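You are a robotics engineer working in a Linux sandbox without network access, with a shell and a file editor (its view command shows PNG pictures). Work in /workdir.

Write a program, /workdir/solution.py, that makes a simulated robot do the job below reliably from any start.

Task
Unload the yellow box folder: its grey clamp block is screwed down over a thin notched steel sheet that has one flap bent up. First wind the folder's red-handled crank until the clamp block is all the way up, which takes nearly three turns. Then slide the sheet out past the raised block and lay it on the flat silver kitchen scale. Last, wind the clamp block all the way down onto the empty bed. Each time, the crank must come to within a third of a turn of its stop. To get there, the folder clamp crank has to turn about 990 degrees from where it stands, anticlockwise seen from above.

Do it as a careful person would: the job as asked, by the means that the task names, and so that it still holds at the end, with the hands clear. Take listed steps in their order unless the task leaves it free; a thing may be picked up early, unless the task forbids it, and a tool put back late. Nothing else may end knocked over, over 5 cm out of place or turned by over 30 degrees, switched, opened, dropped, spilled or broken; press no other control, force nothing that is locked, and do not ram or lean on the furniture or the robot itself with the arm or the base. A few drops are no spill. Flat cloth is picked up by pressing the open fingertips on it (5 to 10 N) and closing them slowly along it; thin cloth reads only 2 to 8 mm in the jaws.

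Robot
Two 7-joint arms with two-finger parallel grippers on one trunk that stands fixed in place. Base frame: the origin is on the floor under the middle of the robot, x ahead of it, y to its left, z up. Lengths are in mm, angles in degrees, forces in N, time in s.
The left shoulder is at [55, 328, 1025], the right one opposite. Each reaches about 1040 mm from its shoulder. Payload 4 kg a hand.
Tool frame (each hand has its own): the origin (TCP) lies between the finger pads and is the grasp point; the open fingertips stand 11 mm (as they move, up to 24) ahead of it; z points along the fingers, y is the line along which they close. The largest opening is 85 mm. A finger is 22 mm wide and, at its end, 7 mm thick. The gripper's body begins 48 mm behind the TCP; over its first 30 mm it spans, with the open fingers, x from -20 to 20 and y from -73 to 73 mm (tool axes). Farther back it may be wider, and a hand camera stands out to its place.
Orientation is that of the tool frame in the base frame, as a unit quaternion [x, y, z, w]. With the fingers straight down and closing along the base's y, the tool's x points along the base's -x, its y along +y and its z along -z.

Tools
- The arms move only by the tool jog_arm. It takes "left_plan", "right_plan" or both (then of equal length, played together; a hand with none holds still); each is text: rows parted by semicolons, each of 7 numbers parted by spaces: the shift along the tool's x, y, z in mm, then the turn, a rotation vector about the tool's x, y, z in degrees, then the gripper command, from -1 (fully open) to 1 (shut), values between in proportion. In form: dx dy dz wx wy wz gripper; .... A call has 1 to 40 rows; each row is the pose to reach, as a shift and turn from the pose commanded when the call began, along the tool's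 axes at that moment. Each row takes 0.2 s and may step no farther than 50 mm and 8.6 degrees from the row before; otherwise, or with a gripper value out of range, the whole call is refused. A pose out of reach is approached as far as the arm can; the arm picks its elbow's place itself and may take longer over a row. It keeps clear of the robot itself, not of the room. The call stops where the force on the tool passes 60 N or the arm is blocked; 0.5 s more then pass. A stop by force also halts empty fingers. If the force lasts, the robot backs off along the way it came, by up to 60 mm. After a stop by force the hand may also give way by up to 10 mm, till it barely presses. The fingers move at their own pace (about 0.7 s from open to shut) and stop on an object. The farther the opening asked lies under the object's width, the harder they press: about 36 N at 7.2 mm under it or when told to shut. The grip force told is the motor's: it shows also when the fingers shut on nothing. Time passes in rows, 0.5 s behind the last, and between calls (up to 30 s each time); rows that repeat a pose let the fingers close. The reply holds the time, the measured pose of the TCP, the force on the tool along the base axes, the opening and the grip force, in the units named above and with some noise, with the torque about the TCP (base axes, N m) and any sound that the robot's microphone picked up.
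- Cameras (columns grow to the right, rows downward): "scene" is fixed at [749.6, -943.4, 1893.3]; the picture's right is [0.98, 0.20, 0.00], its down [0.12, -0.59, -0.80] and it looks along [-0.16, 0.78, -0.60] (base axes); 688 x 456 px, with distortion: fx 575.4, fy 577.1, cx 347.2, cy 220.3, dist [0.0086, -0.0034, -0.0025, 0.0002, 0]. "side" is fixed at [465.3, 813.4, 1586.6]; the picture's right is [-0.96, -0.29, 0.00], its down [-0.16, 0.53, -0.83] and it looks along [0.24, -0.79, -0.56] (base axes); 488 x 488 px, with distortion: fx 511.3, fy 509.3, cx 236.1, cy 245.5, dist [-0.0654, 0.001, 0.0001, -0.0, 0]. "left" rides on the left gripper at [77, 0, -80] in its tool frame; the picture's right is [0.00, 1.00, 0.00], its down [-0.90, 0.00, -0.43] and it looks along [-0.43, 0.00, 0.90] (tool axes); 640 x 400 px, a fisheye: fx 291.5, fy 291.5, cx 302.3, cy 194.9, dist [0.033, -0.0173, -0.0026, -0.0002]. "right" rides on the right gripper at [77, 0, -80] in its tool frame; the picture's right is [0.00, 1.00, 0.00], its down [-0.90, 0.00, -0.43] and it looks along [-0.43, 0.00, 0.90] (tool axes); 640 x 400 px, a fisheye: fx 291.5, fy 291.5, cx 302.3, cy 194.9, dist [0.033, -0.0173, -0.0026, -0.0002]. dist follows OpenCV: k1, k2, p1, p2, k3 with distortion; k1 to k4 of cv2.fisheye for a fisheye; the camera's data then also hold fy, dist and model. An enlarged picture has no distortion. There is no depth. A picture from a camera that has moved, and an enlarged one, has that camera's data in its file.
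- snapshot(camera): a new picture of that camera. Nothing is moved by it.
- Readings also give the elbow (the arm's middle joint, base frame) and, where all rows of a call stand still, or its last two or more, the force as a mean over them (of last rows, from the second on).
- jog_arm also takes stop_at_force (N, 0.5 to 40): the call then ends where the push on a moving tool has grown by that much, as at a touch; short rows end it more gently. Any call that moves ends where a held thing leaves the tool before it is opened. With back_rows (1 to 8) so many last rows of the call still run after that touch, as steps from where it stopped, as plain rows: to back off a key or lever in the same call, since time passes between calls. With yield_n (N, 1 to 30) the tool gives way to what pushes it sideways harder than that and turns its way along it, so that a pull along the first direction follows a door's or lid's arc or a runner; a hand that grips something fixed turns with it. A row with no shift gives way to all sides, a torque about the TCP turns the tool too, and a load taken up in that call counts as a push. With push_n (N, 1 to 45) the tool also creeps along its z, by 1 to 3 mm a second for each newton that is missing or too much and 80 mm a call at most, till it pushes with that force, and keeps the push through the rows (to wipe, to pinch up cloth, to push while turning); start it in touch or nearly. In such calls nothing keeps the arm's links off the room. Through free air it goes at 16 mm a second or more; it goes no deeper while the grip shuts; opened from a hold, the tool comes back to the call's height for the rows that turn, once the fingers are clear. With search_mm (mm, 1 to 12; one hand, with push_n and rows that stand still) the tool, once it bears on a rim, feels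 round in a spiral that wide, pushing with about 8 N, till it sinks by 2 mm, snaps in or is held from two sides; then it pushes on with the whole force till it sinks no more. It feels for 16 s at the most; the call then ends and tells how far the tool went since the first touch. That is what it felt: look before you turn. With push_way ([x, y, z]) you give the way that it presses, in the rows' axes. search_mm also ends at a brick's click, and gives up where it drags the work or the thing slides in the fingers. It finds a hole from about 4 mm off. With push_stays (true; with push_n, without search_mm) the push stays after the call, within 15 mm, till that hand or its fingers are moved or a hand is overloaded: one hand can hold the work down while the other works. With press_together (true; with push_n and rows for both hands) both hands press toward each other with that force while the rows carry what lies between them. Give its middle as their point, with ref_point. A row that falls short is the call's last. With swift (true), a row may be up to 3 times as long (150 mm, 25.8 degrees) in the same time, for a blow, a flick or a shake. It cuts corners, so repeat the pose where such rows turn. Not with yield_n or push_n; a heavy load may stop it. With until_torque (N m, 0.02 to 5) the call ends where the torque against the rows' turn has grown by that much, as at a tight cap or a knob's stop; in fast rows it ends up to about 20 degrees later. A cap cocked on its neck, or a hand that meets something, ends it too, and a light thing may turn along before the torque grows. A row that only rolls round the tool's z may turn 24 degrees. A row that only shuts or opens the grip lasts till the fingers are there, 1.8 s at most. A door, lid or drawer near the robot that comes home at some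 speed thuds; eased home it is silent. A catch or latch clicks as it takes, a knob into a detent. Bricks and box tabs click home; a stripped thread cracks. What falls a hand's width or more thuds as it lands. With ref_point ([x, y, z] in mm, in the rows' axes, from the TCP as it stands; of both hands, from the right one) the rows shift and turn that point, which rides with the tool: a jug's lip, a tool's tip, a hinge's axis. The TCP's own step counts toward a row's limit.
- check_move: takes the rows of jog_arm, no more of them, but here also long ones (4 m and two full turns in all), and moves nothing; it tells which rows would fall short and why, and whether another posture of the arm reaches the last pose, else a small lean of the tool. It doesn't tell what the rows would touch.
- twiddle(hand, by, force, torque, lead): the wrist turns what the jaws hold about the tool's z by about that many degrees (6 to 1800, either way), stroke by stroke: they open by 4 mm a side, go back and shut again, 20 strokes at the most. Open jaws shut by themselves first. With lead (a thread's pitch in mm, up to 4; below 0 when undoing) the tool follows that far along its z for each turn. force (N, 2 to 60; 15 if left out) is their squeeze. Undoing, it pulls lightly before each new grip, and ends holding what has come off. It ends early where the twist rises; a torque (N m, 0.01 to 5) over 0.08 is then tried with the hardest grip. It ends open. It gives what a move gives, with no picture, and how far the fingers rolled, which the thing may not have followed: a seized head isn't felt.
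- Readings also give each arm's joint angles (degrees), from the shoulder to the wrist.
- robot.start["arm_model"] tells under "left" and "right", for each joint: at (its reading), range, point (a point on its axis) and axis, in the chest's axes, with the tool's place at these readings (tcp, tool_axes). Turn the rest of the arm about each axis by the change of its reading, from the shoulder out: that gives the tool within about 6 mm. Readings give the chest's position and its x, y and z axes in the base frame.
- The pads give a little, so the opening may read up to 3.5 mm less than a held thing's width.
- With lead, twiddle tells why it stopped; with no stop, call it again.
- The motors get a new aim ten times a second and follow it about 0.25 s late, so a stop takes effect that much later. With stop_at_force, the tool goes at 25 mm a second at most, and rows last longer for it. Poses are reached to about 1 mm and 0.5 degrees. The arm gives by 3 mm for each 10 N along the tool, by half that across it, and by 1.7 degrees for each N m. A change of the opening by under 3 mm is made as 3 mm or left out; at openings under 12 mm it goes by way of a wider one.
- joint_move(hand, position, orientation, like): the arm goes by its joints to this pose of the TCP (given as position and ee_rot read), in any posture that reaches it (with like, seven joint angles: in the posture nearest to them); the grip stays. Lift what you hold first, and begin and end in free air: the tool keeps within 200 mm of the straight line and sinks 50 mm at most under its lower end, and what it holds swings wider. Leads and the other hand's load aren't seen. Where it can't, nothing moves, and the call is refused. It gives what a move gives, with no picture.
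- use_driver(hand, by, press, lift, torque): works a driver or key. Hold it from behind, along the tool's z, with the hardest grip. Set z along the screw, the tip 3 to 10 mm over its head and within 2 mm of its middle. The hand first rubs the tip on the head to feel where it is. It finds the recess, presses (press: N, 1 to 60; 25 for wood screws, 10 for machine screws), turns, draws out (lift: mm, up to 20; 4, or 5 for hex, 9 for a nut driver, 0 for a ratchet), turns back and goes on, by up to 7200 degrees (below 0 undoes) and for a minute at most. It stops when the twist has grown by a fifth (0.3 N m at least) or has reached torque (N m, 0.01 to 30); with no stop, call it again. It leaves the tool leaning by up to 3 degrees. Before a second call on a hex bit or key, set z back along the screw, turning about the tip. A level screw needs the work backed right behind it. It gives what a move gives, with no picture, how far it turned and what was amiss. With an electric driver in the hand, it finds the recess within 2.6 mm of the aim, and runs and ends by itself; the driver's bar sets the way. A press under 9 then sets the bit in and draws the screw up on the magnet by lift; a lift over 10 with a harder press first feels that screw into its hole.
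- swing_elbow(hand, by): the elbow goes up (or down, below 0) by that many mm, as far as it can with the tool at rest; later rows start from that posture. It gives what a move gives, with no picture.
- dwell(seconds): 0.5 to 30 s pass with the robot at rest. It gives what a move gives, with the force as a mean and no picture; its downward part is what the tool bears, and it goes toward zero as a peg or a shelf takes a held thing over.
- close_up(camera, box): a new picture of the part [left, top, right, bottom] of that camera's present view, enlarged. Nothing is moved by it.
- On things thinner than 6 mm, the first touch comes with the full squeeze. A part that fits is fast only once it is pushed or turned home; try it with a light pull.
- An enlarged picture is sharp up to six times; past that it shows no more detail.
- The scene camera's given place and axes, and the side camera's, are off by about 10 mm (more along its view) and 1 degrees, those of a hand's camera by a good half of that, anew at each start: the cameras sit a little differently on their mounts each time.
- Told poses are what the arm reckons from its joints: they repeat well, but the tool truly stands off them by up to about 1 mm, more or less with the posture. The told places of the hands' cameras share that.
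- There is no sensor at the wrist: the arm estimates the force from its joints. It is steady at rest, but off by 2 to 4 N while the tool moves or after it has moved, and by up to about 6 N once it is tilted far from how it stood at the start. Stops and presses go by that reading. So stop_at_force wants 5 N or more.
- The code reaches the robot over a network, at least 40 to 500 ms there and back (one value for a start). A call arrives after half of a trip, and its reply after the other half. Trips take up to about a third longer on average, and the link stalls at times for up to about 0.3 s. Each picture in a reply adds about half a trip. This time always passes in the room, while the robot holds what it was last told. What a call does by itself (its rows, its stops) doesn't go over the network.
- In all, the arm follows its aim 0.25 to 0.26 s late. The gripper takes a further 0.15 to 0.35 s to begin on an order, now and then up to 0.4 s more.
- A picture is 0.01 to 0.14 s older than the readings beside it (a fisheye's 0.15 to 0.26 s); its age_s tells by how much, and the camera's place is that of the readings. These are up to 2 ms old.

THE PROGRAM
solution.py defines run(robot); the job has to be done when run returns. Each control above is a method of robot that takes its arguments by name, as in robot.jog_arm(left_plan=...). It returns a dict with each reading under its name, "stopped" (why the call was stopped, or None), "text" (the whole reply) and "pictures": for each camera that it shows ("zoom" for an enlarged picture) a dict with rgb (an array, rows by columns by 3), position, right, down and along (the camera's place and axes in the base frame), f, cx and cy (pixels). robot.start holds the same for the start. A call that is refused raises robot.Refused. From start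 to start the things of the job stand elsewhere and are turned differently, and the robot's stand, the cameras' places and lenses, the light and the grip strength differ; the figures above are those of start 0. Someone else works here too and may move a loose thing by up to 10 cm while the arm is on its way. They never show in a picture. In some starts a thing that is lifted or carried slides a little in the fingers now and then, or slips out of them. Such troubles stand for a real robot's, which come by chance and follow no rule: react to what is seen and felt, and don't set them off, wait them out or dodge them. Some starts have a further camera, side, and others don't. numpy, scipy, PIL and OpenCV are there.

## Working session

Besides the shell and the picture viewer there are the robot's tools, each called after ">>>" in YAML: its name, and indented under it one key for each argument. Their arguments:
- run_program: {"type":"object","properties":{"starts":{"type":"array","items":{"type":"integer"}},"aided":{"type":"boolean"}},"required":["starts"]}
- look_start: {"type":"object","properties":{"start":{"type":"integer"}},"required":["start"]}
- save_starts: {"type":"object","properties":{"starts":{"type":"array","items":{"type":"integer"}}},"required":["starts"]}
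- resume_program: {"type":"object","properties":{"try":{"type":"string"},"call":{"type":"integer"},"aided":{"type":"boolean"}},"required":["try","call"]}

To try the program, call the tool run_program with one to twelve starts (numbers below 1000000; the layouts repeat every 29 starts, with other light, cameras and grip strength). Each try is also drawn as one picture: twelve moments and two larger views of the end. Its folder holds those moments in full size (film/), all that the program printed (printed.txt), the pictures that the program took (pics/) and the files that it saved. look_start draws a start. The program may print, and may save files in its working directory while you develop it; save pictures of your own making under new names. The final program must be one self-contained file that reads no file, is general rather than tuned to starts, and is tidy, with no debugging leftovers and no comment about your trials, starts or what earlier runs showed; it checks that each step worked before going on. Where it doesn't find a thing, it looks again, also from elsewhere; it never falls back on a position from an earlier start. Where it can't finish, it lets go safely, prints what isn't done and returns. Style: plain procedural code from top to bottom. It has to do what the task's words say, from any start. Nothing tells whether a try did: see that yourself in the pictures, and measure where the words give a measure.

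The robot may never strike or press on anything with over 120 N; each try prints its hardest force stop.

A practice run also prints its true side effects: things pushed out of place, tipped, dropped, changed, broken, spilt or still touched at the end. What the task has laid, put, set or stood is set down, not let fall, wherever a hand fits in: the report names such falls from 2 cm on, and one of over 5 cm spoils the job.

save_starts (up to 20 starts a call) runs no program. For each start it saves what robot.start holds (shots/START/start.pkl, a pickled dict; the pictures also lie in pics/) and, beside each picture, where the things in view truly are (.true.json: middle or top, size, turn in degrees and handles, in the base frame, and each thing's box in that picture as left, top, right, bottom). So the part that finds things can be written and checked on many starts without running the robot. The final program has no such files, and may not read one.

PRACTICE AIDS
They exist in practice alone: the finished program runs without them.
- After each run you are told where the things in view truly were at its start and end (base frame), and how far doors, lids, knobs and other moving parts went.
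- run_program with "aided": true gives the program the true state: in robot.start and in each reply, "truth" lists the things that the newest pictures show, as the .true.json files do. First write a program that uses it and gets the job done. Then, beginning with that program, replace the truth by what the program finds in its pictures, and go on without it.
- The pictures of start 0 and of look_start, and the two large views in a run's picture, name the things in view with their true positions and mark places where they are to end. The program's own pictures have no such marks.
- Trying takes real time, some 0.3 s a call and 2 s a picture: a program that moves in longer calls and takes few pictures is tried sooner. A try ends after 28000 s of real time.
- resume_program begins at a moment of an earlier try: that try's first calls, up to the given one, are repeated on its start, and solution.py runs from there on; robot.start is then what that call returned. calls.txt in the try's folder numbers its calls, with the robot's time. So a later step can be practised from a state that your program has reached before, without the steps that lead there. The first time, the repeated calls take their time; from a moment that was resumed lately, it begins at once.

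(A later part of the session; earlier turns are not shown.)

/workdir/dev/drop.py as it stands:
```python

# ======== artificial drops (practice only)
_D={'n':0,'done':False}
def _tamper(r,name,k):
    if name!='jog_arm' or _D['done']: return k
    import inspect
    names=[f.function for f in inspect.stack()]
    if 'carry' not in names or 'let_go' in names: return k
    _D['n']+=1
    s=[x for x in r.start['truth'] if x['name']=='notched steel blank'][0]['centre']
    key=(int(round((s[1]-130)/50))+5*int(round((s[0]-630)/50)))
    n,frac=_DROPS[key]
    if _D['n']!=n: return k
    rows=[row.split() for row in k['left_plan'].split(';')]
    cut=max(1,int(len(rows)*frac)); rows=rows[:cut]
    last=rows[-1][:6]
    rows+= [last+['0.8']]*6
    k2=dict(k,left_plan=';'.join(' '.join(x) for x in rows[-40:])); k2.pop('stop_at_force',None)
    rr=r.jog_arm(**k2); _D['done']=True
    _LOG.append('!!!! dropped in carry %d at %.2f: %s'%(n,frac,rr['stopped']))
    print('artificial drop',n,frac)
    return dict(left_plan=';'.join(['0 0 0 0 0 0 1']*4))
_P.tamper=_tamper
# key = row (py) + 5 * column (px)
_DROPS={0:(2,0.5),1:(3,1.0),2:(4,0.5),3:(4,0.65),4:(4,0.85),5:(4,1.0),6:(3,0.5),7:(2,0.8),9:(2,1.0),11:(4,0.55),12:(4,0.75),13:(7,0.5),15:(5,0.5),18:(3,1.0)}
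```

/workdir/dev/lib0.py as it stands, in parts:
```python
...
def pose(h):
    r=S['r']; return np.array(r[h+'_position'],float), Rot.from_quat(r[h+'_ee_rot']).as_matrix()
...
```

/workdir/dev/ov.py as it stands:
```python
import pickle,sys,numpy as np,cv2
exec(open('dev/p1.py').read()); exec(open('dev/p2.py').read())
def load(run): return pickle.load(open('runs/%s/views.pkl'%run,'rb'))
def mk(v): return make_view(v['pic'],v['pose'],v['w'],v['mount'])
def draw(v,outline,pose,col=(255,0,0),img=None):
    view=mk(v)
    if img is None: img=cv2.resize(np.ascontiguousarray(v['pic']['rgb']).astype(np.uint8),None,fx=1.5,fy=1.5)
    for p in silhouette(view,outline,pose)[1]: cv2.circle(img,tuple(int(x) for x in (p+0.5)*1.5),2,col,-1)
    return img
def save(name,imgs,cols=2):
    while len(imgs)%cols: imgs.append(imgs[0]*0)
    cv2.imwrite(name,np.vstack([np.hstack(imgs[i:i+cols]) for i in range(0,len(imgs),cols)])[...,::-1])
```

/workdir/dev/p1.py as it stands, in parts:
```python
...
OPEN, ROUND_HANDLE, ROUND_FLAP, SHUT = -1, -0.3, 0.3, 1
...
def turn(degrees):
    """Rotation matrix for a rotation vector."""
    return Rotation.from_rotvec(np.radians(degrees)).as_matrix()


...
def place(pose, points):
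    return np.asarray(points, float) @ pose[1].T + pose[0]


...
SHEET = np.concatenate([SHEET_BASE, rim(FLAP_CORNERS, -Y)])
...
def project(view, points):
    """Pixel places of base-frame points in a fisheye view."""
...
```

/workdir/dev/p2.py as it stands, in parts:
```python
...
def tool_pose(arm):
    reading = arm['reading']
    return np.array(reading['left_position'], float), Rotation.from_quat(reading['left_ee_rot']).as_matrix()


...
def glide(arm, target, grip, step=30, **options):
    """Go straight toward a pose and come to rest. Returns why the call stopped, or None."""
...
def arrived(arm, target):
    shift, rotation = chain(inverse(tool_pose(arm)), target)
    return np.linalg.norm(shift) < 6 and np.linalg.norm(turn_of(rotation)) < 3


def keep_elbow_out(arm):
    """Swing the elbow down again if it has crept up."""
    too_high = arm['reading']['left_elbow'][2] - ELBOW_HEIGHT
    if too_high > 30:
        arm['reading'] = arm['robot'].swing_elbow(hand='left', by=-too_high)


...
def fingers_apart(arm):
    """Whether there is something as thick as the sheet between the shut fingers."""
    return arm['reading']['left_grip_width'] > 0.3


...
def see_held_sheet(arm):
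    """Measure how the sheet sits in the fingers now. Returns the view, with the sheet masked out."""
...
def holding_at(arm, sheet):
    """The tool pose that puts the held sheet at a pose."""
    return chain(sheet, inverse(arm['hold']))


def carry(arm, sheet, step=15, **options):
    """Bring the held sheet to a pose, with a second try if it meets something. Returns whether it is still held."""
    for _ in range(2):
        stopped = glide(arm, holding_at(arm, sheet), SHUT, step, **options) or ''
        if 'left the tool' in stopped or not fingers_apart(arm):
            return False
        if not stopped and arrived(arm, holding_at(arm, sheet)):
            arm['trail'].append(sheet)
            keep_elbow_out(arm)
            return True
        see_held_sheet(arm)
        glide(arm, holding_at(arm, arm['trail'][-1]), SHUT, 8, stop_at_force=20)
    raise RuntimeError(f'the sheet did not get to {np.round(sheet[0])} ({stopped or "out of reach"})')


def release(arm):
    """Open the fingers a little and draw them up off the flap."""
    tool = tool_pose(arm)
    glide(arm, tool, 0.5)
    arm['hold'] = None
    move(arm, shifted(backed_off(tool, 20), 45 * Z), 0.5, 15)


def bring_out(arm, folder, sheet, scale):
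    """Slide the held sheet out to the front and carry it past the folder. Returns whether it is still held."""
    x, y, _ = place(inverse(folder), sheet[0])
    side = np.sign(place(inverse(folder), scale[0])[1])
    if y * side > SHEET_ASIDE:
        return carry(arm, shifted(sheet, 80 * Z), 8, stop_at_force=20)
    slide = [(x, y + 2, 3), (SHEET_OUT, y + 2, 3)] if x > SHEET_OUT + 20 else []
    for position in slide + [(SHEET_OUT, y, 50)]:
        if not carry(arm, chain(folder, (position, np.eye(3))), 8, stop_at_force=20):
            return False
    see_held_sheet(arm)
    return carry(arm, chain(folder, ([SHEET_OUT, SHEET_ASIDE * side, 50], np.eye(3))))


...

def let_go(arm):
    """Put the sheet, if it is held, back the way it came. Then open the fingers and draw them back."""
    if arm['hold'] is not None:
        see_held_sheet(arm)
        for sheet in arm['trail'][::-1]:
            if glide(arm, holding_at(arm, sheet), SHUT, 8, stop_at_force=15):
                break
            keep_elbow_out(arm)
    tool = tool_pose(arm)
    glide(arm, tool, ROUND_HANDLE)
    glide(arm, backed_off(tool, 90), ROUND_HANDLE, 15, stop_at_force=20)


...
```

```bash
cd /workdir && for s in 8 3; do echo == $s; sed -n '/!!!!/,$p' runs/021_start$s/log.txt | grep -vE "^## fit.*, 0\.[0-5][0-9]?, |^-- view|snapshot|place_on|spot_scale" | sed 's/the force on the tool changed.*got/FORCE/' | cut -c1-200 | head -42; done
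```

```text
== 8
!!!! dropped in carry 2 at 0.50: None
51 jog_a t110 p[532.9, 220.9, 994.9] F[0.2, 1.1, -1.9] w0.7/23.1 q[-32, 59, -105, 129, 103, 90, -102] ey530 ez1245   now1080.0 sheet[560.0, 131.0, 951.0] y90.0 t18
53 jog_a t114 p[600.7, 219.1, 1002.6] F[-5.5, 1.3, 10.8] w0.7/22.7 q[-31, 63, -102, 118, 108, 87, -92] ey534 ez1223   now1080.0 sheet[617.0, 129.0, 960.0] y90.0 t0
54 jog_a t118 p[523.8, 221.6, 993.3] F[0.4, 1.0, -2.0] w1.1/22.9 q[-30, 58, -105, 131, 103, 92, -105] ey522 ez1251 stopped in row 12 (left hand): FORCE  now1080.0 sheet[549.0, 132.0, 953.0] y91.0 t13
56 jog_a t123 p[615.4, 220.1, 1009.1] F[-1.0, 0.9, -3.4] w1.1/22.4 q[-30, 62, -104, 103, 95, 88, -77] ey524 ez1225   now1080.0 sheet[631.0, 131.0, 965.0] y90.0 t1
58 jog_a t124 p[614.3, 220.2, 1009.6] F[0.0, 1.1, -4.3] w1.1/22.8 q[-30, 62, -103, 103, 94, 88, -77] ey524 ez1226   now1080.0 sheet[630.0, 131.0, 965.0] y90.0 t1
59 jog_a t125 p[614.2, 217.7, 1007.2] F[0.0, 0.8, -2.7] w0.7/22.5 q[-29, 62, -103, 104, 95, 88, -78] ey522 ez1226   now1080.0 sheet[630.0, 129.0, 963.0] y90.0 t1
60 jog_a t127 p[614.3, 217.7, 1007.2] F[0.1, 1.0, -1.7] w55.1/0.1 q[-29, 62, -103, 103, 95, 88, -78] ey521 ez1226   now1080.0 sheet[630.0, 129.0, 960.0] y90.0 t0
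61 jog_a t131 p[561.8, 216.9, 1080.1] F[0.6, -0.4, -1.9] w55.4/0.1 q[-32, 54, -112, 103, 85, 93, -77] ey520 ez1276   now1080.0 sheet[630.0, 129.0, 960.0] y90.0 t0
== 3
!!!! dropped in carry 5 at 0.50: None
51 jog_a t129 p[673.1, -123.4, 1035.6] F[-0.8, 1.4, 0.6] w0.0/22.7 q[11, 68, -88, 82, 123, 78, -80] ey269 ez1190   now1080.0 sheet[666.0, -216.0, 868.0] y73.0 t9
52 jog_a t130 p[673.2, -123.4, 1035.6] F[-0.7, 1.3, 0.4] w20.8/0.0 q[11, 68, -88, 82, 123, 78, -80] ey269 ez1190   now1080.0 sheet[666.0, -216.0, 868.0] y73.0 t9
53 jog_a t132 p[657.4, -118.4, 1092.3] F[0.3, 0.6, 0.0] w20.8/0.1 q[11, 63, -92, 80, 118, 81, -76] ey272 ez1224   now1080.0 sheet[666.0, -216.0, 868.0] y73.0 t9
## find_seated_sheet -> None
54 jog_a t135 p[513.4, -135.8, 1080.9] F[-0.2, 1.9, 0.2] w85.2/0.1 q[19, 58, -94, 89, 108, 95, -89] ey228 ez1252   now1080.0 sheet[666.0, -216.0, 868.0] y73.0 t9
56 jog_a t137 p[563.7, -46.0, 1140.9] F[-0.4, 0.8, 0.4] w85.2/0.1 q[-8, 61, -114, 93, 100, 81, -56] ey392 ez1235   now1080.0 sheet[666.0, -216.0, 868.0] y73.0 t9
## find_loose_sheet -> P([667.4, -214.6, 867.5] [0.4, -8.4, -17.3])
## follow_scale -> P([811.1, -329.2, 879.6] [0.0, 0.0, 0.0])
## lies_on -> False
## grasp_for -> P([-26.0, 90.0, 31.0] [158.2, 0.0, 85.9])
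59 jog_a t143 p[604.2, -102.7, 1030.8] F[-0.6, 1.7, 0.9] w30.0/0.2 q[11, 68, -87, 101, 134, 90, -96] ey269 ez1191   now1080.0 sheet[666.0, -216.0, 868.0] y73.0 t9
60 jog_a t148 p[603.9, -102.5, 925.7] F[-0.8, 0.6, 0.8] w30.0/0.0 q[12, 77, -79, 105, 144, 91, -104] ey257 ez1125   now1080.0 sheet[666.0, -216.0, 868.0] y73.0 t9
61 jog_a t150 p[616.8, -108.0, 921.7] F[-0.5, -0.9, 2.4] w30.0/0.1 q[12, 78, -79, 102, 145, 89, -103] ey256 ez1119 stopped in row 3 (left hand): FORCE  now1080.0 sheet[666.0, -216.0, 868.0] y73.0 t9
## pinch -> False
62 jog_a t152 p[616.4, -106.1, 920.5] F[-1.1, -0.1, 2.7] w20.8/0.0 q[12, 78, -79, 103, 145, 89, -102] ey256 ez1119   now1080.0 sheet[666.0, -216.0, 868.0] y73.0 t9
63 jog_a t154 p[599.6, -102.5, 974.8] F[0.0, 0.5, -0.1] w20.8/0.1 q[11, 73, -83, 104, 139, 91, -101] ey263 ez1156   now1080.0 sheet[666.0, -216.0, 868.0] y73.0 t9
## find_seated_sheet -> None
64 jog_a t156 p[513.2, -135.0, 1080.2] F[-1.5, 0.7, 0.6] w85.2/0.0 q[19, 61, -98, 90, 112, 98, -88] ey223 ez1234   now1080.0 sheet[666.0, -216.0, 868.0] y73.0 t9
66 jog_a t159 p[563.8, -45.4, 1140.3] F[0.0, 0.3, 1.0] w85.2/0.0 q[-6, 63, -117, 94, 103, 85, -56] ey383 ez1218   now1080.0 sheet[666.0, -216.0, 868.0] y73.0 t9
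## find_loose_sheet -> P([667.1, -214.7, 868.0] [0.4, -8.4, -17.3])
## follow_scale -> P([810.7, -328.9, 879.8] [0.0, 0.0, -0.1])
## lies_on -> False
## grasp_for -> P([-26.0, 90.0, 31.0] [158.2, 0.0, 85.9])
69 jog_a t164 p[602.9, -103.1, 1030.5] F[-0.9, 1.7, 0.7] w30.4/0.0 q[11, 71, -91, 101, 136, 94, -92] ey269 ez1167   now1080.0 sheet[666.0, -216.0, 868.0] y73.0 t9
70 jog_a t170 p[604.3, -101.7, 926.7] F[-0.6, 0.7, 0.6] w30.4/0.1 q[12, 80, -83, 105, 146, 94, -100] ey258 ez1102   now1080.0 sheet[666.0, -216.0, 868.0] y73.0 t9
71 jog_a t172 p[619.8, -108.6, 920.6] F[-0.5, -1.4, 1.6] w30.0/0.0 q[12, 81, -82, 101, 147, 92, -99] ey255 ez1100 stopped in row 3 (left hand): FORCE  now1080.0 sheet[666.0, -216.0, 868.0] y73.0 t9
## pinch -> False
72 jog_a t174 p[619.6, -107.1, 920.4] F[-1.3, -0.8, 2.5] w21.2/0.0 q[12, 80, -82, 102, 146, 91, -99] ey257 ez1101   now1080.0 sheet[666.0, -216.0, 868.0] y73.0 t9
73 jog_a t176 p[602.6, -102.5, 972.5] F[0.3, 1.1, -0.1] w21.2/0.0 q[11, 76, -86, 104, 141, 94, -98] ey261 ez1135   now1080.0 sheet[666.0, -216.0, 868.0] y73.0 t9
## find_seated_sheet -> None
74 jog_a t178 p[513.7, -136.1, 1081.2] F[0.4, 1.0, 0.4] w85.2/0.0 q[19, 61, -98, 89, 112, 99, -88] ey221 ez1232   now1080.0 sheet[666.0, -216.0, 868.0] y73.0 t9
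76 jog_a t180 p[563.1, -44.7, 1140.2] F[-1.8, 1.5, 0.4] w85.2/0.0 q[-6, 64, -117, 94, 103, 85, -56] ey383 ez1217   now1080.0 sheet[666.0, -216.0, 868.0] y73.0 t9
## find_loose_sheet -> P([667.0, -214.5, 869.1] [1.0, -7.8, -17.3])
## follow_scale -> P([810.5, -329.4, 880.0] [0.0, 0.0, -0.1])
## lies_on -> False
## grasp_for -> P([-26.0, 90.0, 31.0] [158.2, 0.0, 85.9])
79 jog_a t186 p[604.4, -104.0, 1030.8] F[-0.3, 0.7, 0.6] w29.1/0.1 q[11, 71, -91, 100, 136, 94, -92] ey267 ez1169   now1080.0 sheet[666.0, -216.0, 868.0] y73.0 t9
80 jog_a t191 p[603.8, -103.0, 929.6] F[-0.4, 0.3, 0.0] w29.1/0.1 q[12, 80, -83, 104, 145, 94, -100] ey258 ez1106   now1080.0 sheet[666.0, -216.0, 868.0] y73.0 t9
81 jog_a t194 p[634.9, -112.6, 916.1] F[-0.3, -0.7, 2.2] w29.1/0.0 q[12, 81, -82, 98, 146, 89, -97] ey256 ez1095 stopped in row 6 (left hand): FORCE  now1080.0 sheet[666.0, -216.0, 868.0] y73.0 t9
## pinch -> False
82 jog_a t196 p[634.3, -111.4, 916.2] F[-0.9, -0.2, 3.9] w21.6/0.5 q[12, 81, -82, 98, 146, 89, -97] ey256 ez1096   now1080.0 sheet[666.0, -216.0, 868.0] y73.0 t9
```

```bash
cd /workdir && python - <<'EOF'
exec(open('dev/ov.py').read())
V=load('020_start11'); F=(np.array([682,280,960.]),np.eye(3))
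ims=[]
for k in (3,12,4,9):
    v=V[k]; view=mk(v); img=cv2.resize(np.ascontiguousarray(v['pic']['rgb']).astype(np.uint8),None,fx=1.5,fy=1.5)
    # swept line of the sheet's back-left corner, at nominal height and 30 mm lower
    for z,col in ((50,(255,0,0)),(20,(0,255,0))):
        pts=[(-78+32*t,91-310*t,z) for t in np.linspace(0,1,40)]
        for p in project(view,place(F,pts)): cv2.circle(img,tuple(int(x) for x in (p+0.5)*1.5),2,col,-1)
    for x,col in ((-30,(0,255,255)),(-50,(255,0,255))):
        for p in project(view,place(F,[(x,y,0) for y in range(-200,201,10)])): cv2.circle(img,tuple(int(x) for x in (p+0.5)*1.5),1,col,-1)
    ims.append(img)
save('dev/o.png',ims)
EOF
```

```text
(no output)
```

View /workdir/dev/o.png

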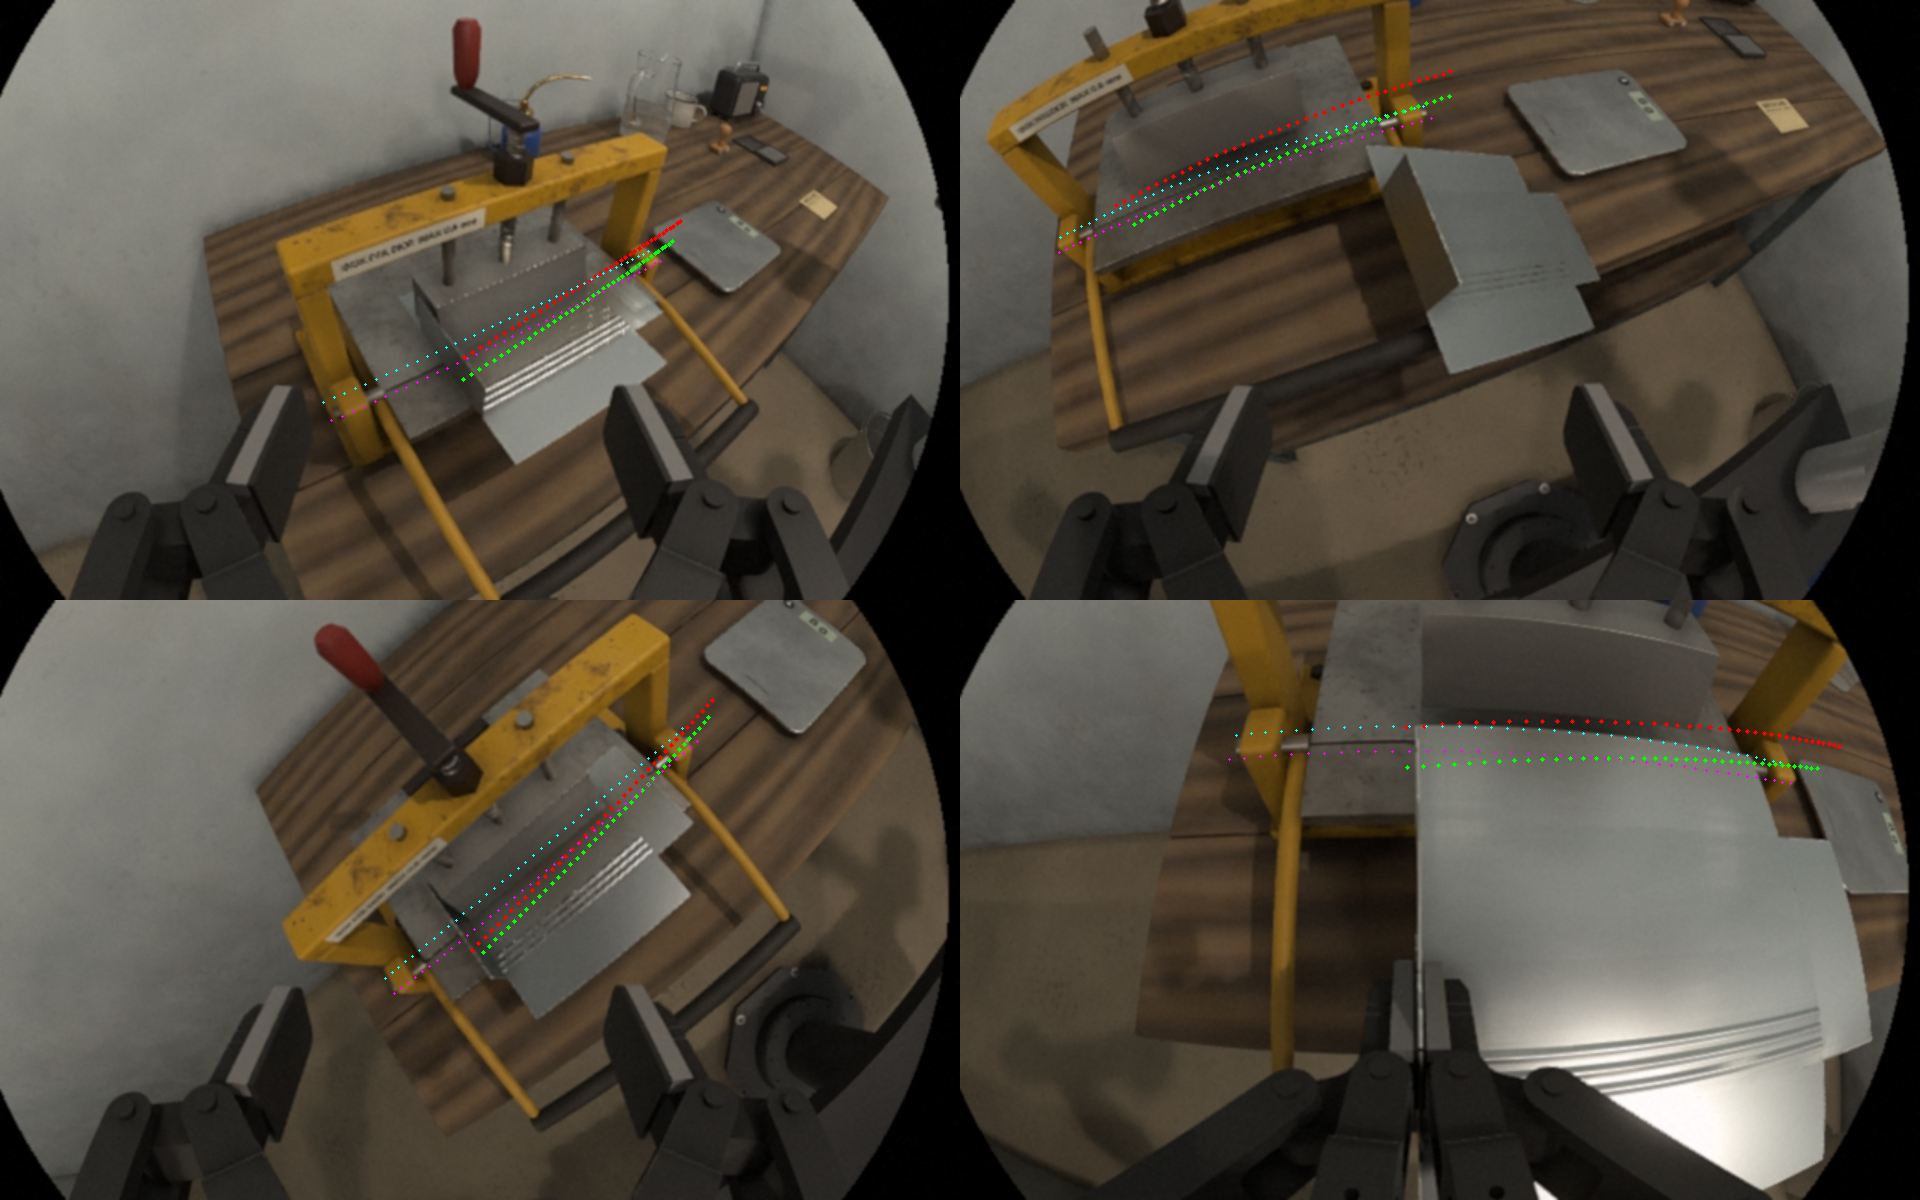

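```bash
cd /workdir && python - <<'EOF'
p=open('dev/p2.py').read()
def rep(a,b):
    global p
    assert p.count(a)==1,a
    p=p.replace(a,b)
old=p[p.index('def carry('):p.index('def release(')]
rep(old,'''def put_back(arm):
    """Take the held sheet back the way it came, until it bears on something."""
    see_held_sheet(arm)
    for sheet in arm['trail'][::-1]:
        if glide(arm, holding_at(arm, sheet), SHUT, 8, stop_at_force=15):
            break
        keep_elbow_out(arm)


def carry(arm, sheet, step=15, **options):
    """Bring the held sheet to a pose. Returns False if it slipped out, or was held up and has been put back."""
    target = holding_at(arm, sheet)
    stopped = glide(arm, target, SHUT, step, **options) or ''
    if 'left the tool' in stopped or not fingers_apart(arm):
        return False
    if stopped or not arrived(arm, target):
        put_back(arm)
        return False
    arm['trail'].append(sheet)
    keep_elbow_out(arm)
    return True


''')
rep('''    """Slide the held sheet out to the front and carry it past the folder. Returns whether it is still held."""''',
    '''    """Slide the held sheet out to the front and carry it past the folder. Returns whether it got there."""''')
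old=p[p.index('def let_go('):p.index('    tool = tool_pose(arm)\n    glide(arm, tool, ROUND_HANDLE)')]
rep(old,'''def let_go(arm):
    """Put the sheet back if it is held, then open the fingers and draw them back."""
    if arm['hold'] is not None:
        put_back(arm)
''')
open('dev/p2.py','w').write(p)
EOF
sed -i 's/^_DROPS=.*/_DROPS={0:(2,0.5),1:(2,0.6),2:(4,0.5),3:(4,0.65),4:(4,0.85),5:(2,0.4),6:(3,0.5),7:(2,0.8),9:(2,1.0),11:(4,0.55),12:(4,0.75),13:(7,0.5),15:(6,0.5),18:(3,1.0)}/' dev/drop.py
cat dev/p1.py dev/p2.py dev/hook.py dev/drop.py > solution.py; python -c "import ast;ast.parse(open('solution.py').read())"; sed -n '/^def lay_down/,$p' dev/p2.py
```

```text
def lay_down(arm, scale):
    """Look for the scale once more, and lower the held sheet onto it. Returns the scale's pose."""
    goal = place_on(scale)
    if not carry(arm, shifted(goal, goal[1] @ [-130, 0, 120])):
        return scale
    for offset in ([-130, 0, 50], [-130, 0, 130], [-130, -70, 130]):
        if not carry(arm, shifted(goal, goal[1] @ offset)):
            return scale
        seen = follow_scale(see_held_sheet(arm), scale)
        if seen is not None:
            break
    else:
        raise RuntimeError('the scale is no longer seen')
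    goal = place_on(seen)
    if carry(arm, shifted(goal, 50 * Z)) and carry(arm, shifted(goal, 20 * Z)):
        see_held_sheet(arm)
        target = holding_at(arm, shifted(goal, Z))
        if glide(arm, target, SHUT, 3, stop_at_force=6):
            glide(arm, shifted(tool_pose(arm), 2 * Z), SHUT)
        elif not arrived(arm, target):
            raise RuntimeError('the sheet did not get down to the scale')
    return seen


def unload(arm, folder):
    """Take the sheet from the bed to the scale, and take it up again if it doesn't end there."""
    scale = find_scale(arm, folder)
    sheet = find_sheet(arm, folder, chain(folder, (SHEET_SEAT, np.eye(3))))
    for _ in range(4):
        if pinch(arm, folder, sheet, grasp_for(sheet, place_on(scale))):
            if bring_out(arm, folder, sheet, scale):
                scale = lay_down(arm, scale)
            sheet = chain(tool_pose(arm), arm['hold'])
        release(arm)
        sheet = find_sheet(arm, folder, sheet)
        view = snap(arm)
        hide_sheet(view, sheet)
        scale = follow_scale(view, scale) or scale
        if lies_on(sheet, scale):
            return
    raise RuntimeError('the sheet does not lie on the scale')


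def let_go(arm):
    """Put the sheet back if it is held, then open the fingers and draw them back."""
    if arm['hold'] is not None:
        put_back(arm)
    tool = tool_pose(arm)
    glide(arm, tool, ROUND_HANDLE)
    glide(arm, backed_off(tool, 90), ROUND_HANDLE, 15, stop_at_force=20)


def run(robot):
    arm = {'robot': robot, 'reading': robot.start, 'mount': np.zeros(6), 'hold': None, 'trail': []}
    to_do = ['wind the clamp block up', 'lay the sheet on the scale', 'wind the clamp block down']
    try:
        folder = find_folder(arm)
        angle = wind(arm, folder, 0, UPPER_STOP)
        to_do.pop(0)
        unload(arm, folder)
        to_do.pop(0)
        wind(arm, folder, angle, LOWER_STOP)
        print('Done: the sheet lies on the scale and the clamp block is down on the empty bed.')
        return
    except (RuntimeError, robot.Refused) as trouble:
        print(f'Stopped, as {trouble}. Not done: {", ".join(to_do)}.')
    try:
        let_go(arm)
    except (RuntimeError, robot.Refused) as trouble:
        print(f'Could not let go safely, as {trouble}.')
```

>>> run_program:
  starts: [8,16,14,21]
  aided: true

```text
start 8: the program ran to its end; ended at 170 s after 90 calls; force stops 0; side effects: none; picture: runs/022_start8/film.png
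truly, at the start (base frame, mm): folder clamp crank middle [719.0, 130.0, 1141.0], turned to 90.0 degrees (shut 0.0, open 1080.0); notched steel blank middle [630.0, 130.0, 961.0], turned 90.0 degrees; kitchen scale middle [660.0, -330.0, 869.0], turned 0.0 degrees; end flap middle [630.0, 220.0, 984.0], turned to 90.0 degrees (shut 0.0, open 90.0); long flap middle [552.0, 130.0, 961.0], turned to 0.0 degrees (shut 0.0, open 90.0); folder apron lever middle [540.0, 130.0, 942.0], turned to -0.0 degrees (shut 0.0, open 93.0); folder clamp finger middle [678.0, 130.0, 989.0], slid to 2.0 (shut 0.0, open 24.0); long flap middle [709.0, 130.0, 962.0], turned to 3.2 degrees (shut 0.0, open 90.0); kitchen scale tare button middle [715.0, -416.0, 879.0], slid to -0.0 (shut 0.0, open 2.0); end flap middle [630.0, 17.0, 961.0], turned to 1.0 degrees (shut 0.0, open 90.0)
truly, at the end (base frame, mm): folder clamp crank middle [682.0, 93.0, 1163.0], turned to 1080.0 degrees (shut 0.0, open 1080.0); notched steel blank middle [480.0, 124.0, 860.0], turned 85.0 degrees; kitchen scale middle [660.0, -330.0, 869.0], turned 0.0 degrees; end flap middle [488.0, 213.0, 884.0], turned to 90.0 degrees (shut 0.0, open 90.0); long flap middle [402.0, 131.0, 860.0], turned to -0.0 degrees (shut 0.0, open 90.0); folder apron lever middle [540.0, 130.0, 942.0], turned to -0.0 degrees (shut 0.0, open 93.0); kitchen scale tare button middle [715.0, -416.0, 879.0], slid to -0.0 (shut 0.0, open 2.0); end flap middle [470.0, 11.0, 861.0], turned to 1.0 degrees (shut 0.0, open 90.0)
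truly, parts that move: folder clamp crank turns from 0 (shut) to 1080 (open) degrees: 90 at the start, 89.7 to 1080 on the way, 1080 at the end; end flap turns from 0 (shut) to 90 (open) degrees: 90 at the start, 90 to 90 on the way, 90 at the end; long flap turns from 0 (shut) to 90 (open) degrees: 0 at the start, 0 to 0 on the way, -0 at the end; folder apron lever turns from 0 (shut) to 93 (open) degrees: -0 at the start, -0 to -0 on the way, -0 at the end; folder clamp finger slides from 0 (shut) to 24 (open) mm: 2 at the start, 2 to 24 on the way, 24 at the end; long flap turns from 0 (shut) to 90 (open) degrees: 3.2 at the start, 3.2 to 3.2 on the way, 3.2 at the end; kitchen scale tare button slides from 0 (shut) to 2 (open) mm: -0 at the start, -0 to -0 on the way, -0 at the end; end flap turns from 0 (shut) to 90 (open) degrees: 1 at the start, 1 to 1 on the way, 1 at the end
artificial drop 2 0.5
Stopped, as the sheet does not lie on the scale. Not done: lay the sheet on the scale, wind the clamp block down.

start 16: the program ran to its end; ended at 231 s after 105 calls; force stops 0; side effects: none; picture: runs/022_start16/film.png
truly, at the start (base frame, mm): folder clamp crank middle [769.0, 180.0, 1141.0], turned to 90.0 degrees (shut 0.0, open 1080.0); notched steel blank middle [680.0, 180.0, 961.0], turned 90.0 degrees; kitchen scale middle [710.0, -280.0, 869.0], turned 0.0 degrees; long flap middle [602.0, 180.0, 961.0], turned to 0.0 degrees (shut 0.0, open 90.0); folder apron lever middle [590.0, 180.0, 942.0], turned to -0.0 degrees (shut 0.0, open 93.0); end flap middle [680.0, 270.0, 984.0], turned to 90.0 degrees (shut 0.0, open 90.0); folder clamp finger middle [728.0, 180.0, 989.0], slid to 2.0 (shut 0.0, open 24.0); end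 flap middle [680.0, 67.0, 961.0], turned to 1.0 degrees (shut 0.0, open 90.0); long flap middle [759.0, 180.0, 962.0], turned to 3.2 degrees (shut 0.0, open 90.0)
truly, at the end (base frame, mm): folder clamp crank middle [732.0, 143.0, 1139.0], turned to -0.0 degrees (shut 0.0, open 1080.0); notched steel blank middle [691.0, -270.0, 879.0], turned 55.0 degrees; kitchen scale middle [710.0, -280.0, 869.0], turned 0.0 degrees; end flap middle [627.0, -363.0, 879.0], turned to 1.0 degrees (shut 0.0, open 90.0); long flap middle [627.0, -225.0, 878.0], turned to -0.0 degrees (shut 0.0, open 90.0); folder apron lever middle [590.0, 180.0, 942.0], turned to -0.0 degrees (shut 0.0, open 93.0); folder clamp finger middle [728.0, 180.0, 987.0], slid to -0.0 (shut 0.0, open 24.0)
truly, parts that move: folder clamp crank turns from 0 (shut) to 1080 (open) degrees: 90 at the start, -0 to 1080 on the way, -0 at the end; long flap turns from 0 (shut) to 90 (open) degrees: 0 at the start, 0 to 0 on the way, -0 at the end; folder apron lever turns from 0 (shut) to 93 (open) degrees: -0 at the start, -0 to -0 on the way, -0 at the end; end flap turns from 0 (shut) to 90 (open) degrees: 90 at the start, 90 to 90 on the way, 90 at the end; folder clamp finger slides from 0 (shut) to 24 (open) mm: 2 at the start, -0 to 24 on the way, -0 at the end; end flap turns from 0 (shut) to 90 (open) degrees: 1 at the start, 1 to 1 on the way, 1 at the end; long flap turns from 0 (shut) to 90 (open) degrees: 3.2 at the start, 3.2 to 3.2 on the way, 3.2 at the end; end flap turns from 0 (shut) to 90 (open) degrees: 90 at the start, 1 to 90 on the way, 1 at the end
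artificial drop 3 0.5
Done: the sheet lies on the scale and the clamp block is down on the empty bed.

start 14: the program ran to its end; ended at 200 s after 101 calls; force stops 0; side effects: none; picture: runs/022_start14/film.png
truly, at the start (base frame, mm): folder clamp crank middle [869.0, 280.0, 1141.0], turned to 90.0 degrees (shut 0.0, open 1080.0); notched steel blank middle [780.0, 280.0, 961.0], turned 90.0 degrees; kitchen scale middle [810.0, -180.0, 869.0], turned 0.0 degrees; folder apron lever middle [690.0, 280.0, 942.0], turned to -0.0 degrees (shut 0.0, open 93.0); long flap middle [702.0, 280.0, 961.0], turned to 0.0 degrees (shut 0.0, open 90.0); end flap middle [780.0, 370.0, 984.0], turned to 90.0 degrees (shut 0.0, open 90.0)
truly, at the end (base frame, mm): folder clamp crank middle [832.0, 243.0, 1139.0], turned to 0.1 degrees (shut 0.0, open 1080.0); notched steel blank middle [791.0, -167.0, 879.0], turned 56.0 degrees; kitchen scale middle [810.0, -180.0, 869.0], turned 0.0 degrees; folder apron lever middle [690.0, 280.0, 942.0], turned to -0.0 degrees (shut 0.0, open 93.0); folder clamp finger middle [828.0, 280.0, 987.0], slid to 0.0 (shut 0.0, open 24.0); end flap middle [728.0, -261.0, 879.0], turned to 1.0 degrees (shut 0.0, open 90.0)
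truly, parts that move: folder clamp crank turns from 0 (shut) to 1080 (open) degrees: 90 at the start, 0 to 1080 on the way, 0.1 at the end; folder apron lever turns from 0 (shut) to 93 (open) degrees: -0 at the start, -0 to -0 on the way, -0 at the end; long flap turns from 0 (shut) to 90 (open) degrees: 0 at the start, 0 to 0 on the way, 0 at the end; end flap turns from 0 (shut) to 90 (open) degrees: 90 at the start, 1 to 90 on the way, 1 at the end; folder clamp finger slides from 0 (shut) to 24 (open) mm: 2 at the start, 0 to 24 on the way, 0 at the end; long flap turns from 0 (shut) to 90 (open) degrees: 0 at the start, 0 to 0 on the way, -0 at the end; end flap turns from 0 (shut) to 90 (open) degrees: 90 at the start, 90 to 90 on the way, 90 at the end; end flap turns from 0 (shut) to 90 (open) degrees: 1 at the start, 1 to 1 on the way, 1 at the end
artificial drop 3 1.0
Done: the sheet lies on the scale and the clamp block is down on the empty bed.

start 21: the program ran to its end; ended at 133 s after 65 calls; force stops 0; side effects: none; picture: runs/022_start21/film.png
truly, at the start (base frame, mm): folder clamp crank middle [819.0, 280.0, 1141.0], turned to 90.0 degrees (shut 0.0, open 1080.0); notched steel blank middle [730.0, 280.0, 961.0], turned 90.0 degrees; kitchen scale middle [760.0, -180.0, 869.0], turned 0.0 degrees; long flap middle [652.0, 280.0, 961.0], turned to 0.0 degrees (shut 0.0, open 90.0); folder apron lever middle [640.0, 280.0, 942.0], turned to -0.0 degrees (shut 0.0, open 93.0); end flap middle [730.0, 370.0, 984.0], turned to 90.0 degrees (shut 0.0, open 90.0); end flap middle [730.0, 167.0, 961.0], turned to 1.0 degrees (shut 0.0, open 90.0); folder clamp finger middle [778.0, 280.0, 989.0], slid to 2.0 (shut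 0.0, open 24.0)
truly, at the end (base frame, mm): folder clamp crank middle [781.0, 243.0, 1163.0], turned to 1079.1 degrees (shut 0.0, open 1080.0); notched steel blank middle [692.0, -134.0, 878.0], turned 55.0 degrees; kitchen scale middle [760.0, -180.0, 869.0], turned 0.0 degrees; end flap middle [627.0, -227.0, 879.0], turned to 1.0 degrees (shut 0.0, open 90.0); long flap middle [628.0, -89.0, 878.0], turned to -0.3 degrees (shut 0.0, open 90.0); folder apron lever middle [640.0, 280.0, 942.0], turned to -0.0 degrees (shut 0.0, open 93.0); end flap middle [744.0, -60.0, 902.0], turned to 89.8 degrees (shut 0.0, open 90.0); folder clamp finger middle [778.0, 280.0, 1011.0], slid to 24.0 (shut 0.0, open 24.0)
truly, parts that move: folder clamp crank turns from 0 (shut) to 1080 (open) degrees: 90 at the start, 89.8 to 1079.1 on the way, 1079.1 at the end; long flap turns from 0 (shut) to 90 (open) degrees: 0 at the start, -0.3 to 0 on the way, -0.3 at the end; folder apron lever turns from 0 (shut) to 93 (open) degrees: -0 at the start, -0 to -0 on the way, -0 at the end; end flap turns from 0 (shut) to 90 (open) degrees: 90 at the start, 90 to 90 on the way, 90 at the end; end flap turns from 0 (shut) to 90 (open) degrees: 1 at the start, 1 to 1 on the way, 1 at the end; folder clamp finger slides from 0 (shut) to 24 (open) mm: 2 at the start, 2 to 24 on the way, 24 at the end; end flap turns from 0 (shut) to 90 (open) degrees: 90 at the start, 1 to 90 on the way, 1 at the end; long flap turns from 0 (shut) to 90 (open) degrees: 0 at the start, 0 to 0 on the way, -0 at the end
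artificial drop 7 0.5
Stopped, as the sheet was not found. Not done: lay the sheet on the scale, wind the clamp block down.
```

```bash
cd /workdir && for s in 8 21; do echo == $s; sed -n '/!!!!/,$p' runs/022_start$s/log.txt | grep -vE "^## fit.*, 0\.[0-4][0-9]?, |snapshot|place_on|spot_scale" | sed 's/the force on the tool changed.*got/FORCE/' | cut -c1-200 | head -32; done; python - <<'EOF'
exec(open('dev/ov.py').read())
V=load('022_start21')
T=(np.array([692,-134,878.]),turn([0,0,-35]))
save('dev/o.png',[draw(v,SHEET,T) for v in V[-3:]])
EOF
```

```text
== 8
!!!! dropped in carry 2 at 0.50: None
51 jog_a t110 p[533.7, 221.5, 992.8] F[-0.9, 0.3, -2.0] w0.7/22.4 q[-31, 61, -106, 129, 104, 93, -102] ey530 ez1235   now1080.0 sheet[561.0, 132.0, 951.0] y90.0 t17
-- view 9
53 jog_a t112 p[545.9, 219.5, 996.5] F[-1.7, 1.2, -0.9] w0.7/22.5 q[-31, 62, -105, 128, 106, 93, -101] ey529 ez1231 stopped in row 4 (left hand): FORCE  now1080.0 sheet[571.0, 129.0, 956.0] y90.0 t14
54 jog_a t114 p[546.9, 219.5, 996.6] F[-0.8, 0.4, -1.4] w20.9/0.0 q[-31, 62, -105, 128, 106, 92, -101] ey529 ez1231   now1080.0 sheet[511.0, 130.0, 897.0] y89.0 t40
55 jog_a t115 p[530.0, 219.6, 1054.0] F[0.0, 0.0, -2.5] w20.9/0.0 q[-34, 56, -114, 124, 98, 94, -96] ey532 ez1266   now1080.0 sheet[480.0, 124.0, 860.0] y85.0 t0
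## find_seated_sheet -> None
56 jog_a t117 p[400.2, 160.9, 1080.0] F[0.9, 1.2, -1.5] w85.3/0.1 q[-22, 38, -119, 129, 79, 97, -117] ey438 ez1359   now1080.0 sheet[480.0, 124.0, 860.0] y85.0 t0
-- view 10
58 jog_a t119 p[422.9, 261.0, 1138.9] F[-0.8, 0.0, -2.0] w85.3/0.0 q[-44, 64, -154, 126, 78, 107, -73] ey606 ez1210   now1080.0 sheet[480.0, 124.0, 860.0] y85.0 t0
-- view 11
## find_loose_sheet -> P([478.7, 123.7, 854.5] [-1.5, 0.2, -5.4])
-- view 12
## follow_scale -> P([658.0, -330.9, 878.1] [0.0, 0.0, 0.0])
## lies_on -> False
## grasp_for -> P([-26.0, 90.0, 31.0] [172.6, 0.0, 51.1])
61 jog_a t123 p[423.6, 220.4, 1030.1] F[0.6, 0.7, -0.6] w29.9/0.0 q[-38, 55, -126, 126, 75, 94, -94] ey551 ez1270   now1080.0 sheet[480.0, 124.0, 860.0] y85.0 t0
62 jog_a t127 p[423.4, 221.6, 957.5] F[-0.8, -0.3, -0.6] w29.9/0.0 q[-34, 59, -116, 136, 84, 89, -103] ey545 ez1246 stopped in row 9 (left hand): FORCE  now1080.0 sheet[480.0, 124.0, 860.0] y85.0 t0
## pinch -> False
63 jog_a t128 p[423.3, 221.7, 957.7] F[-0.5, 0.2, -1.1] w20.9/0.5 q[-34, 59, -116, 136, 84, 89, -103] ey545 ez1246   now1080.0 sheet[480.0, 124.0, 860.0] y85.0 t0
64 jog_a t130 p[412.6, 222.9, 1018.6] F[-0.6, -0.8, -2.8] w20.9/0.0 q[-38, 54, -125, 129, 75, 92, -96] ey553 ez1274   now1080.0 sheet[480.0, 124.0, 860.0] y85.0 t0
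## find_seated_sheet -> None
65 jog_a t132 p[312.4, 169.0, 1079.1] F[1.2, 1.0, -1.3] w85.0/0.1 q[-32, 28, -138, 136, 65, 90, -121] ey447 ez1399   now1080.0 sheet[480.0, 124.0, 860.0] y85.0 t0
-- view 13
67 jog_a t133 p[341.7, 267.9, 1139.1] F[-0.4, -1.4, -2.3] w85.0/0.2 q[-40, 62, -171, 130, 63, 116, -84] ey581 ez1226   now1080.0 sheet[480.0, 124.0, 860.0] y85.0 t0
-- view 14
## find_loose_sheet -> P([480.1, 123.9, 857.3] [-1.3, 1.0, -5.5])
-- view 15
## follow_scale -> P([658.4, -331.8, 878.4] [0.0, 0.0, 0.1])
## lies_on -> False
## grasp_for -> P([-26.0, 90.0, 31.0] [172.1, 0.0, 52.6])
70 jog_a t137 p[425.1, 221.4, 1029.7] F[-0.2, 0.0, -0.7] w29.5/0.1 q[-38, 55, -125, 126, 75, 93, -93] ey551 ez1273   now1080.0 sheet[480.0, 124.0, 860.0] y85.0 t0
== 21
!!!! dropped in carry 7 at 0.50: None
54 jog_a t114 p[721.2, -44.8, 964.0] F[0.2, 0.5, -4.8] w0.0/16.5 q[-7, 77, -95, 83, 113, 61, -50] ey394 ez1128   now1079.1 sheet[692.0, -134.0, 878.0] y55.0 t0
55 jog_a t115 p[721.2, -44.8, 964.0] F[0.3, 0.3, -4.7] w20.9/0.0 q[-7, 77, -95, 83, 113, 61, -50] ey394 ez1128   now1079.1 sheet[692.0, -134.0, 878.0] y55.0 t0
56 jog_a t117 p[708.2, -36.3, 1022.3] F[-0.6, -0.4, -4.6] w20.9/0.1 q[-8, 71, -98, 83, 107, 64, -48] ey400 ez1165   now1079.1 sheet[692.0, -134.0, 878.0] y55.0 t0
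## find_seated_sheet -> None
57 jog_a t119 p[570.1, -12.0, 1079.3] F[1.3, -1.4, -4.1] w84.7/0.1 q[-14, 61, -107, 104, 102, 74, -65] ey432 ez1233   now1079.1 sheet[692.0, -134.0, 878.0] y55.0 t0
-- view 11
59 jog_a t121 p[643.7, 57.3, 1140.1] F[0.0, -1.5, -5.5] w84.7/0.1 q[-26, 67, -115, 82, 77, 66, -11] ey512 ez1197   now1079.1 sheet[692.0, -134.0, 878.0] y55.0 t0
-- view 12
61 jog_a t124 p[546.7, -9.0, 1160.3] F[0.5, 0.1, -4.1] w84.7/0.0 q[-23, 35, -94, 97, 74, 51, -54] ey432 ez1372   now1079.1 sheet[692.0, -134.0, 878.0] y55.0 t0
-- view 13
63 jog_a t128 p[547.2, -8.8, 1160.2] F[-0.2, -0.2, -3.8] w55.9/0.0 q[-23, 35, -94, 97, 74, 51, -54] ey433 ez1372   now1079.1 sheet[692.0, -134.0, 878.0] y55.0 t0
64 jog_a t132 p[490.5, 30.9, 1217.3] F[0.2, -0.5, -4.0] w55.9/0.0 q[-37, 32, -112, 98, 65, 58, -49] ey473 ez1385   now1079.1 sheet[692.0, -134.0, 878.0] y55.0 t0
```

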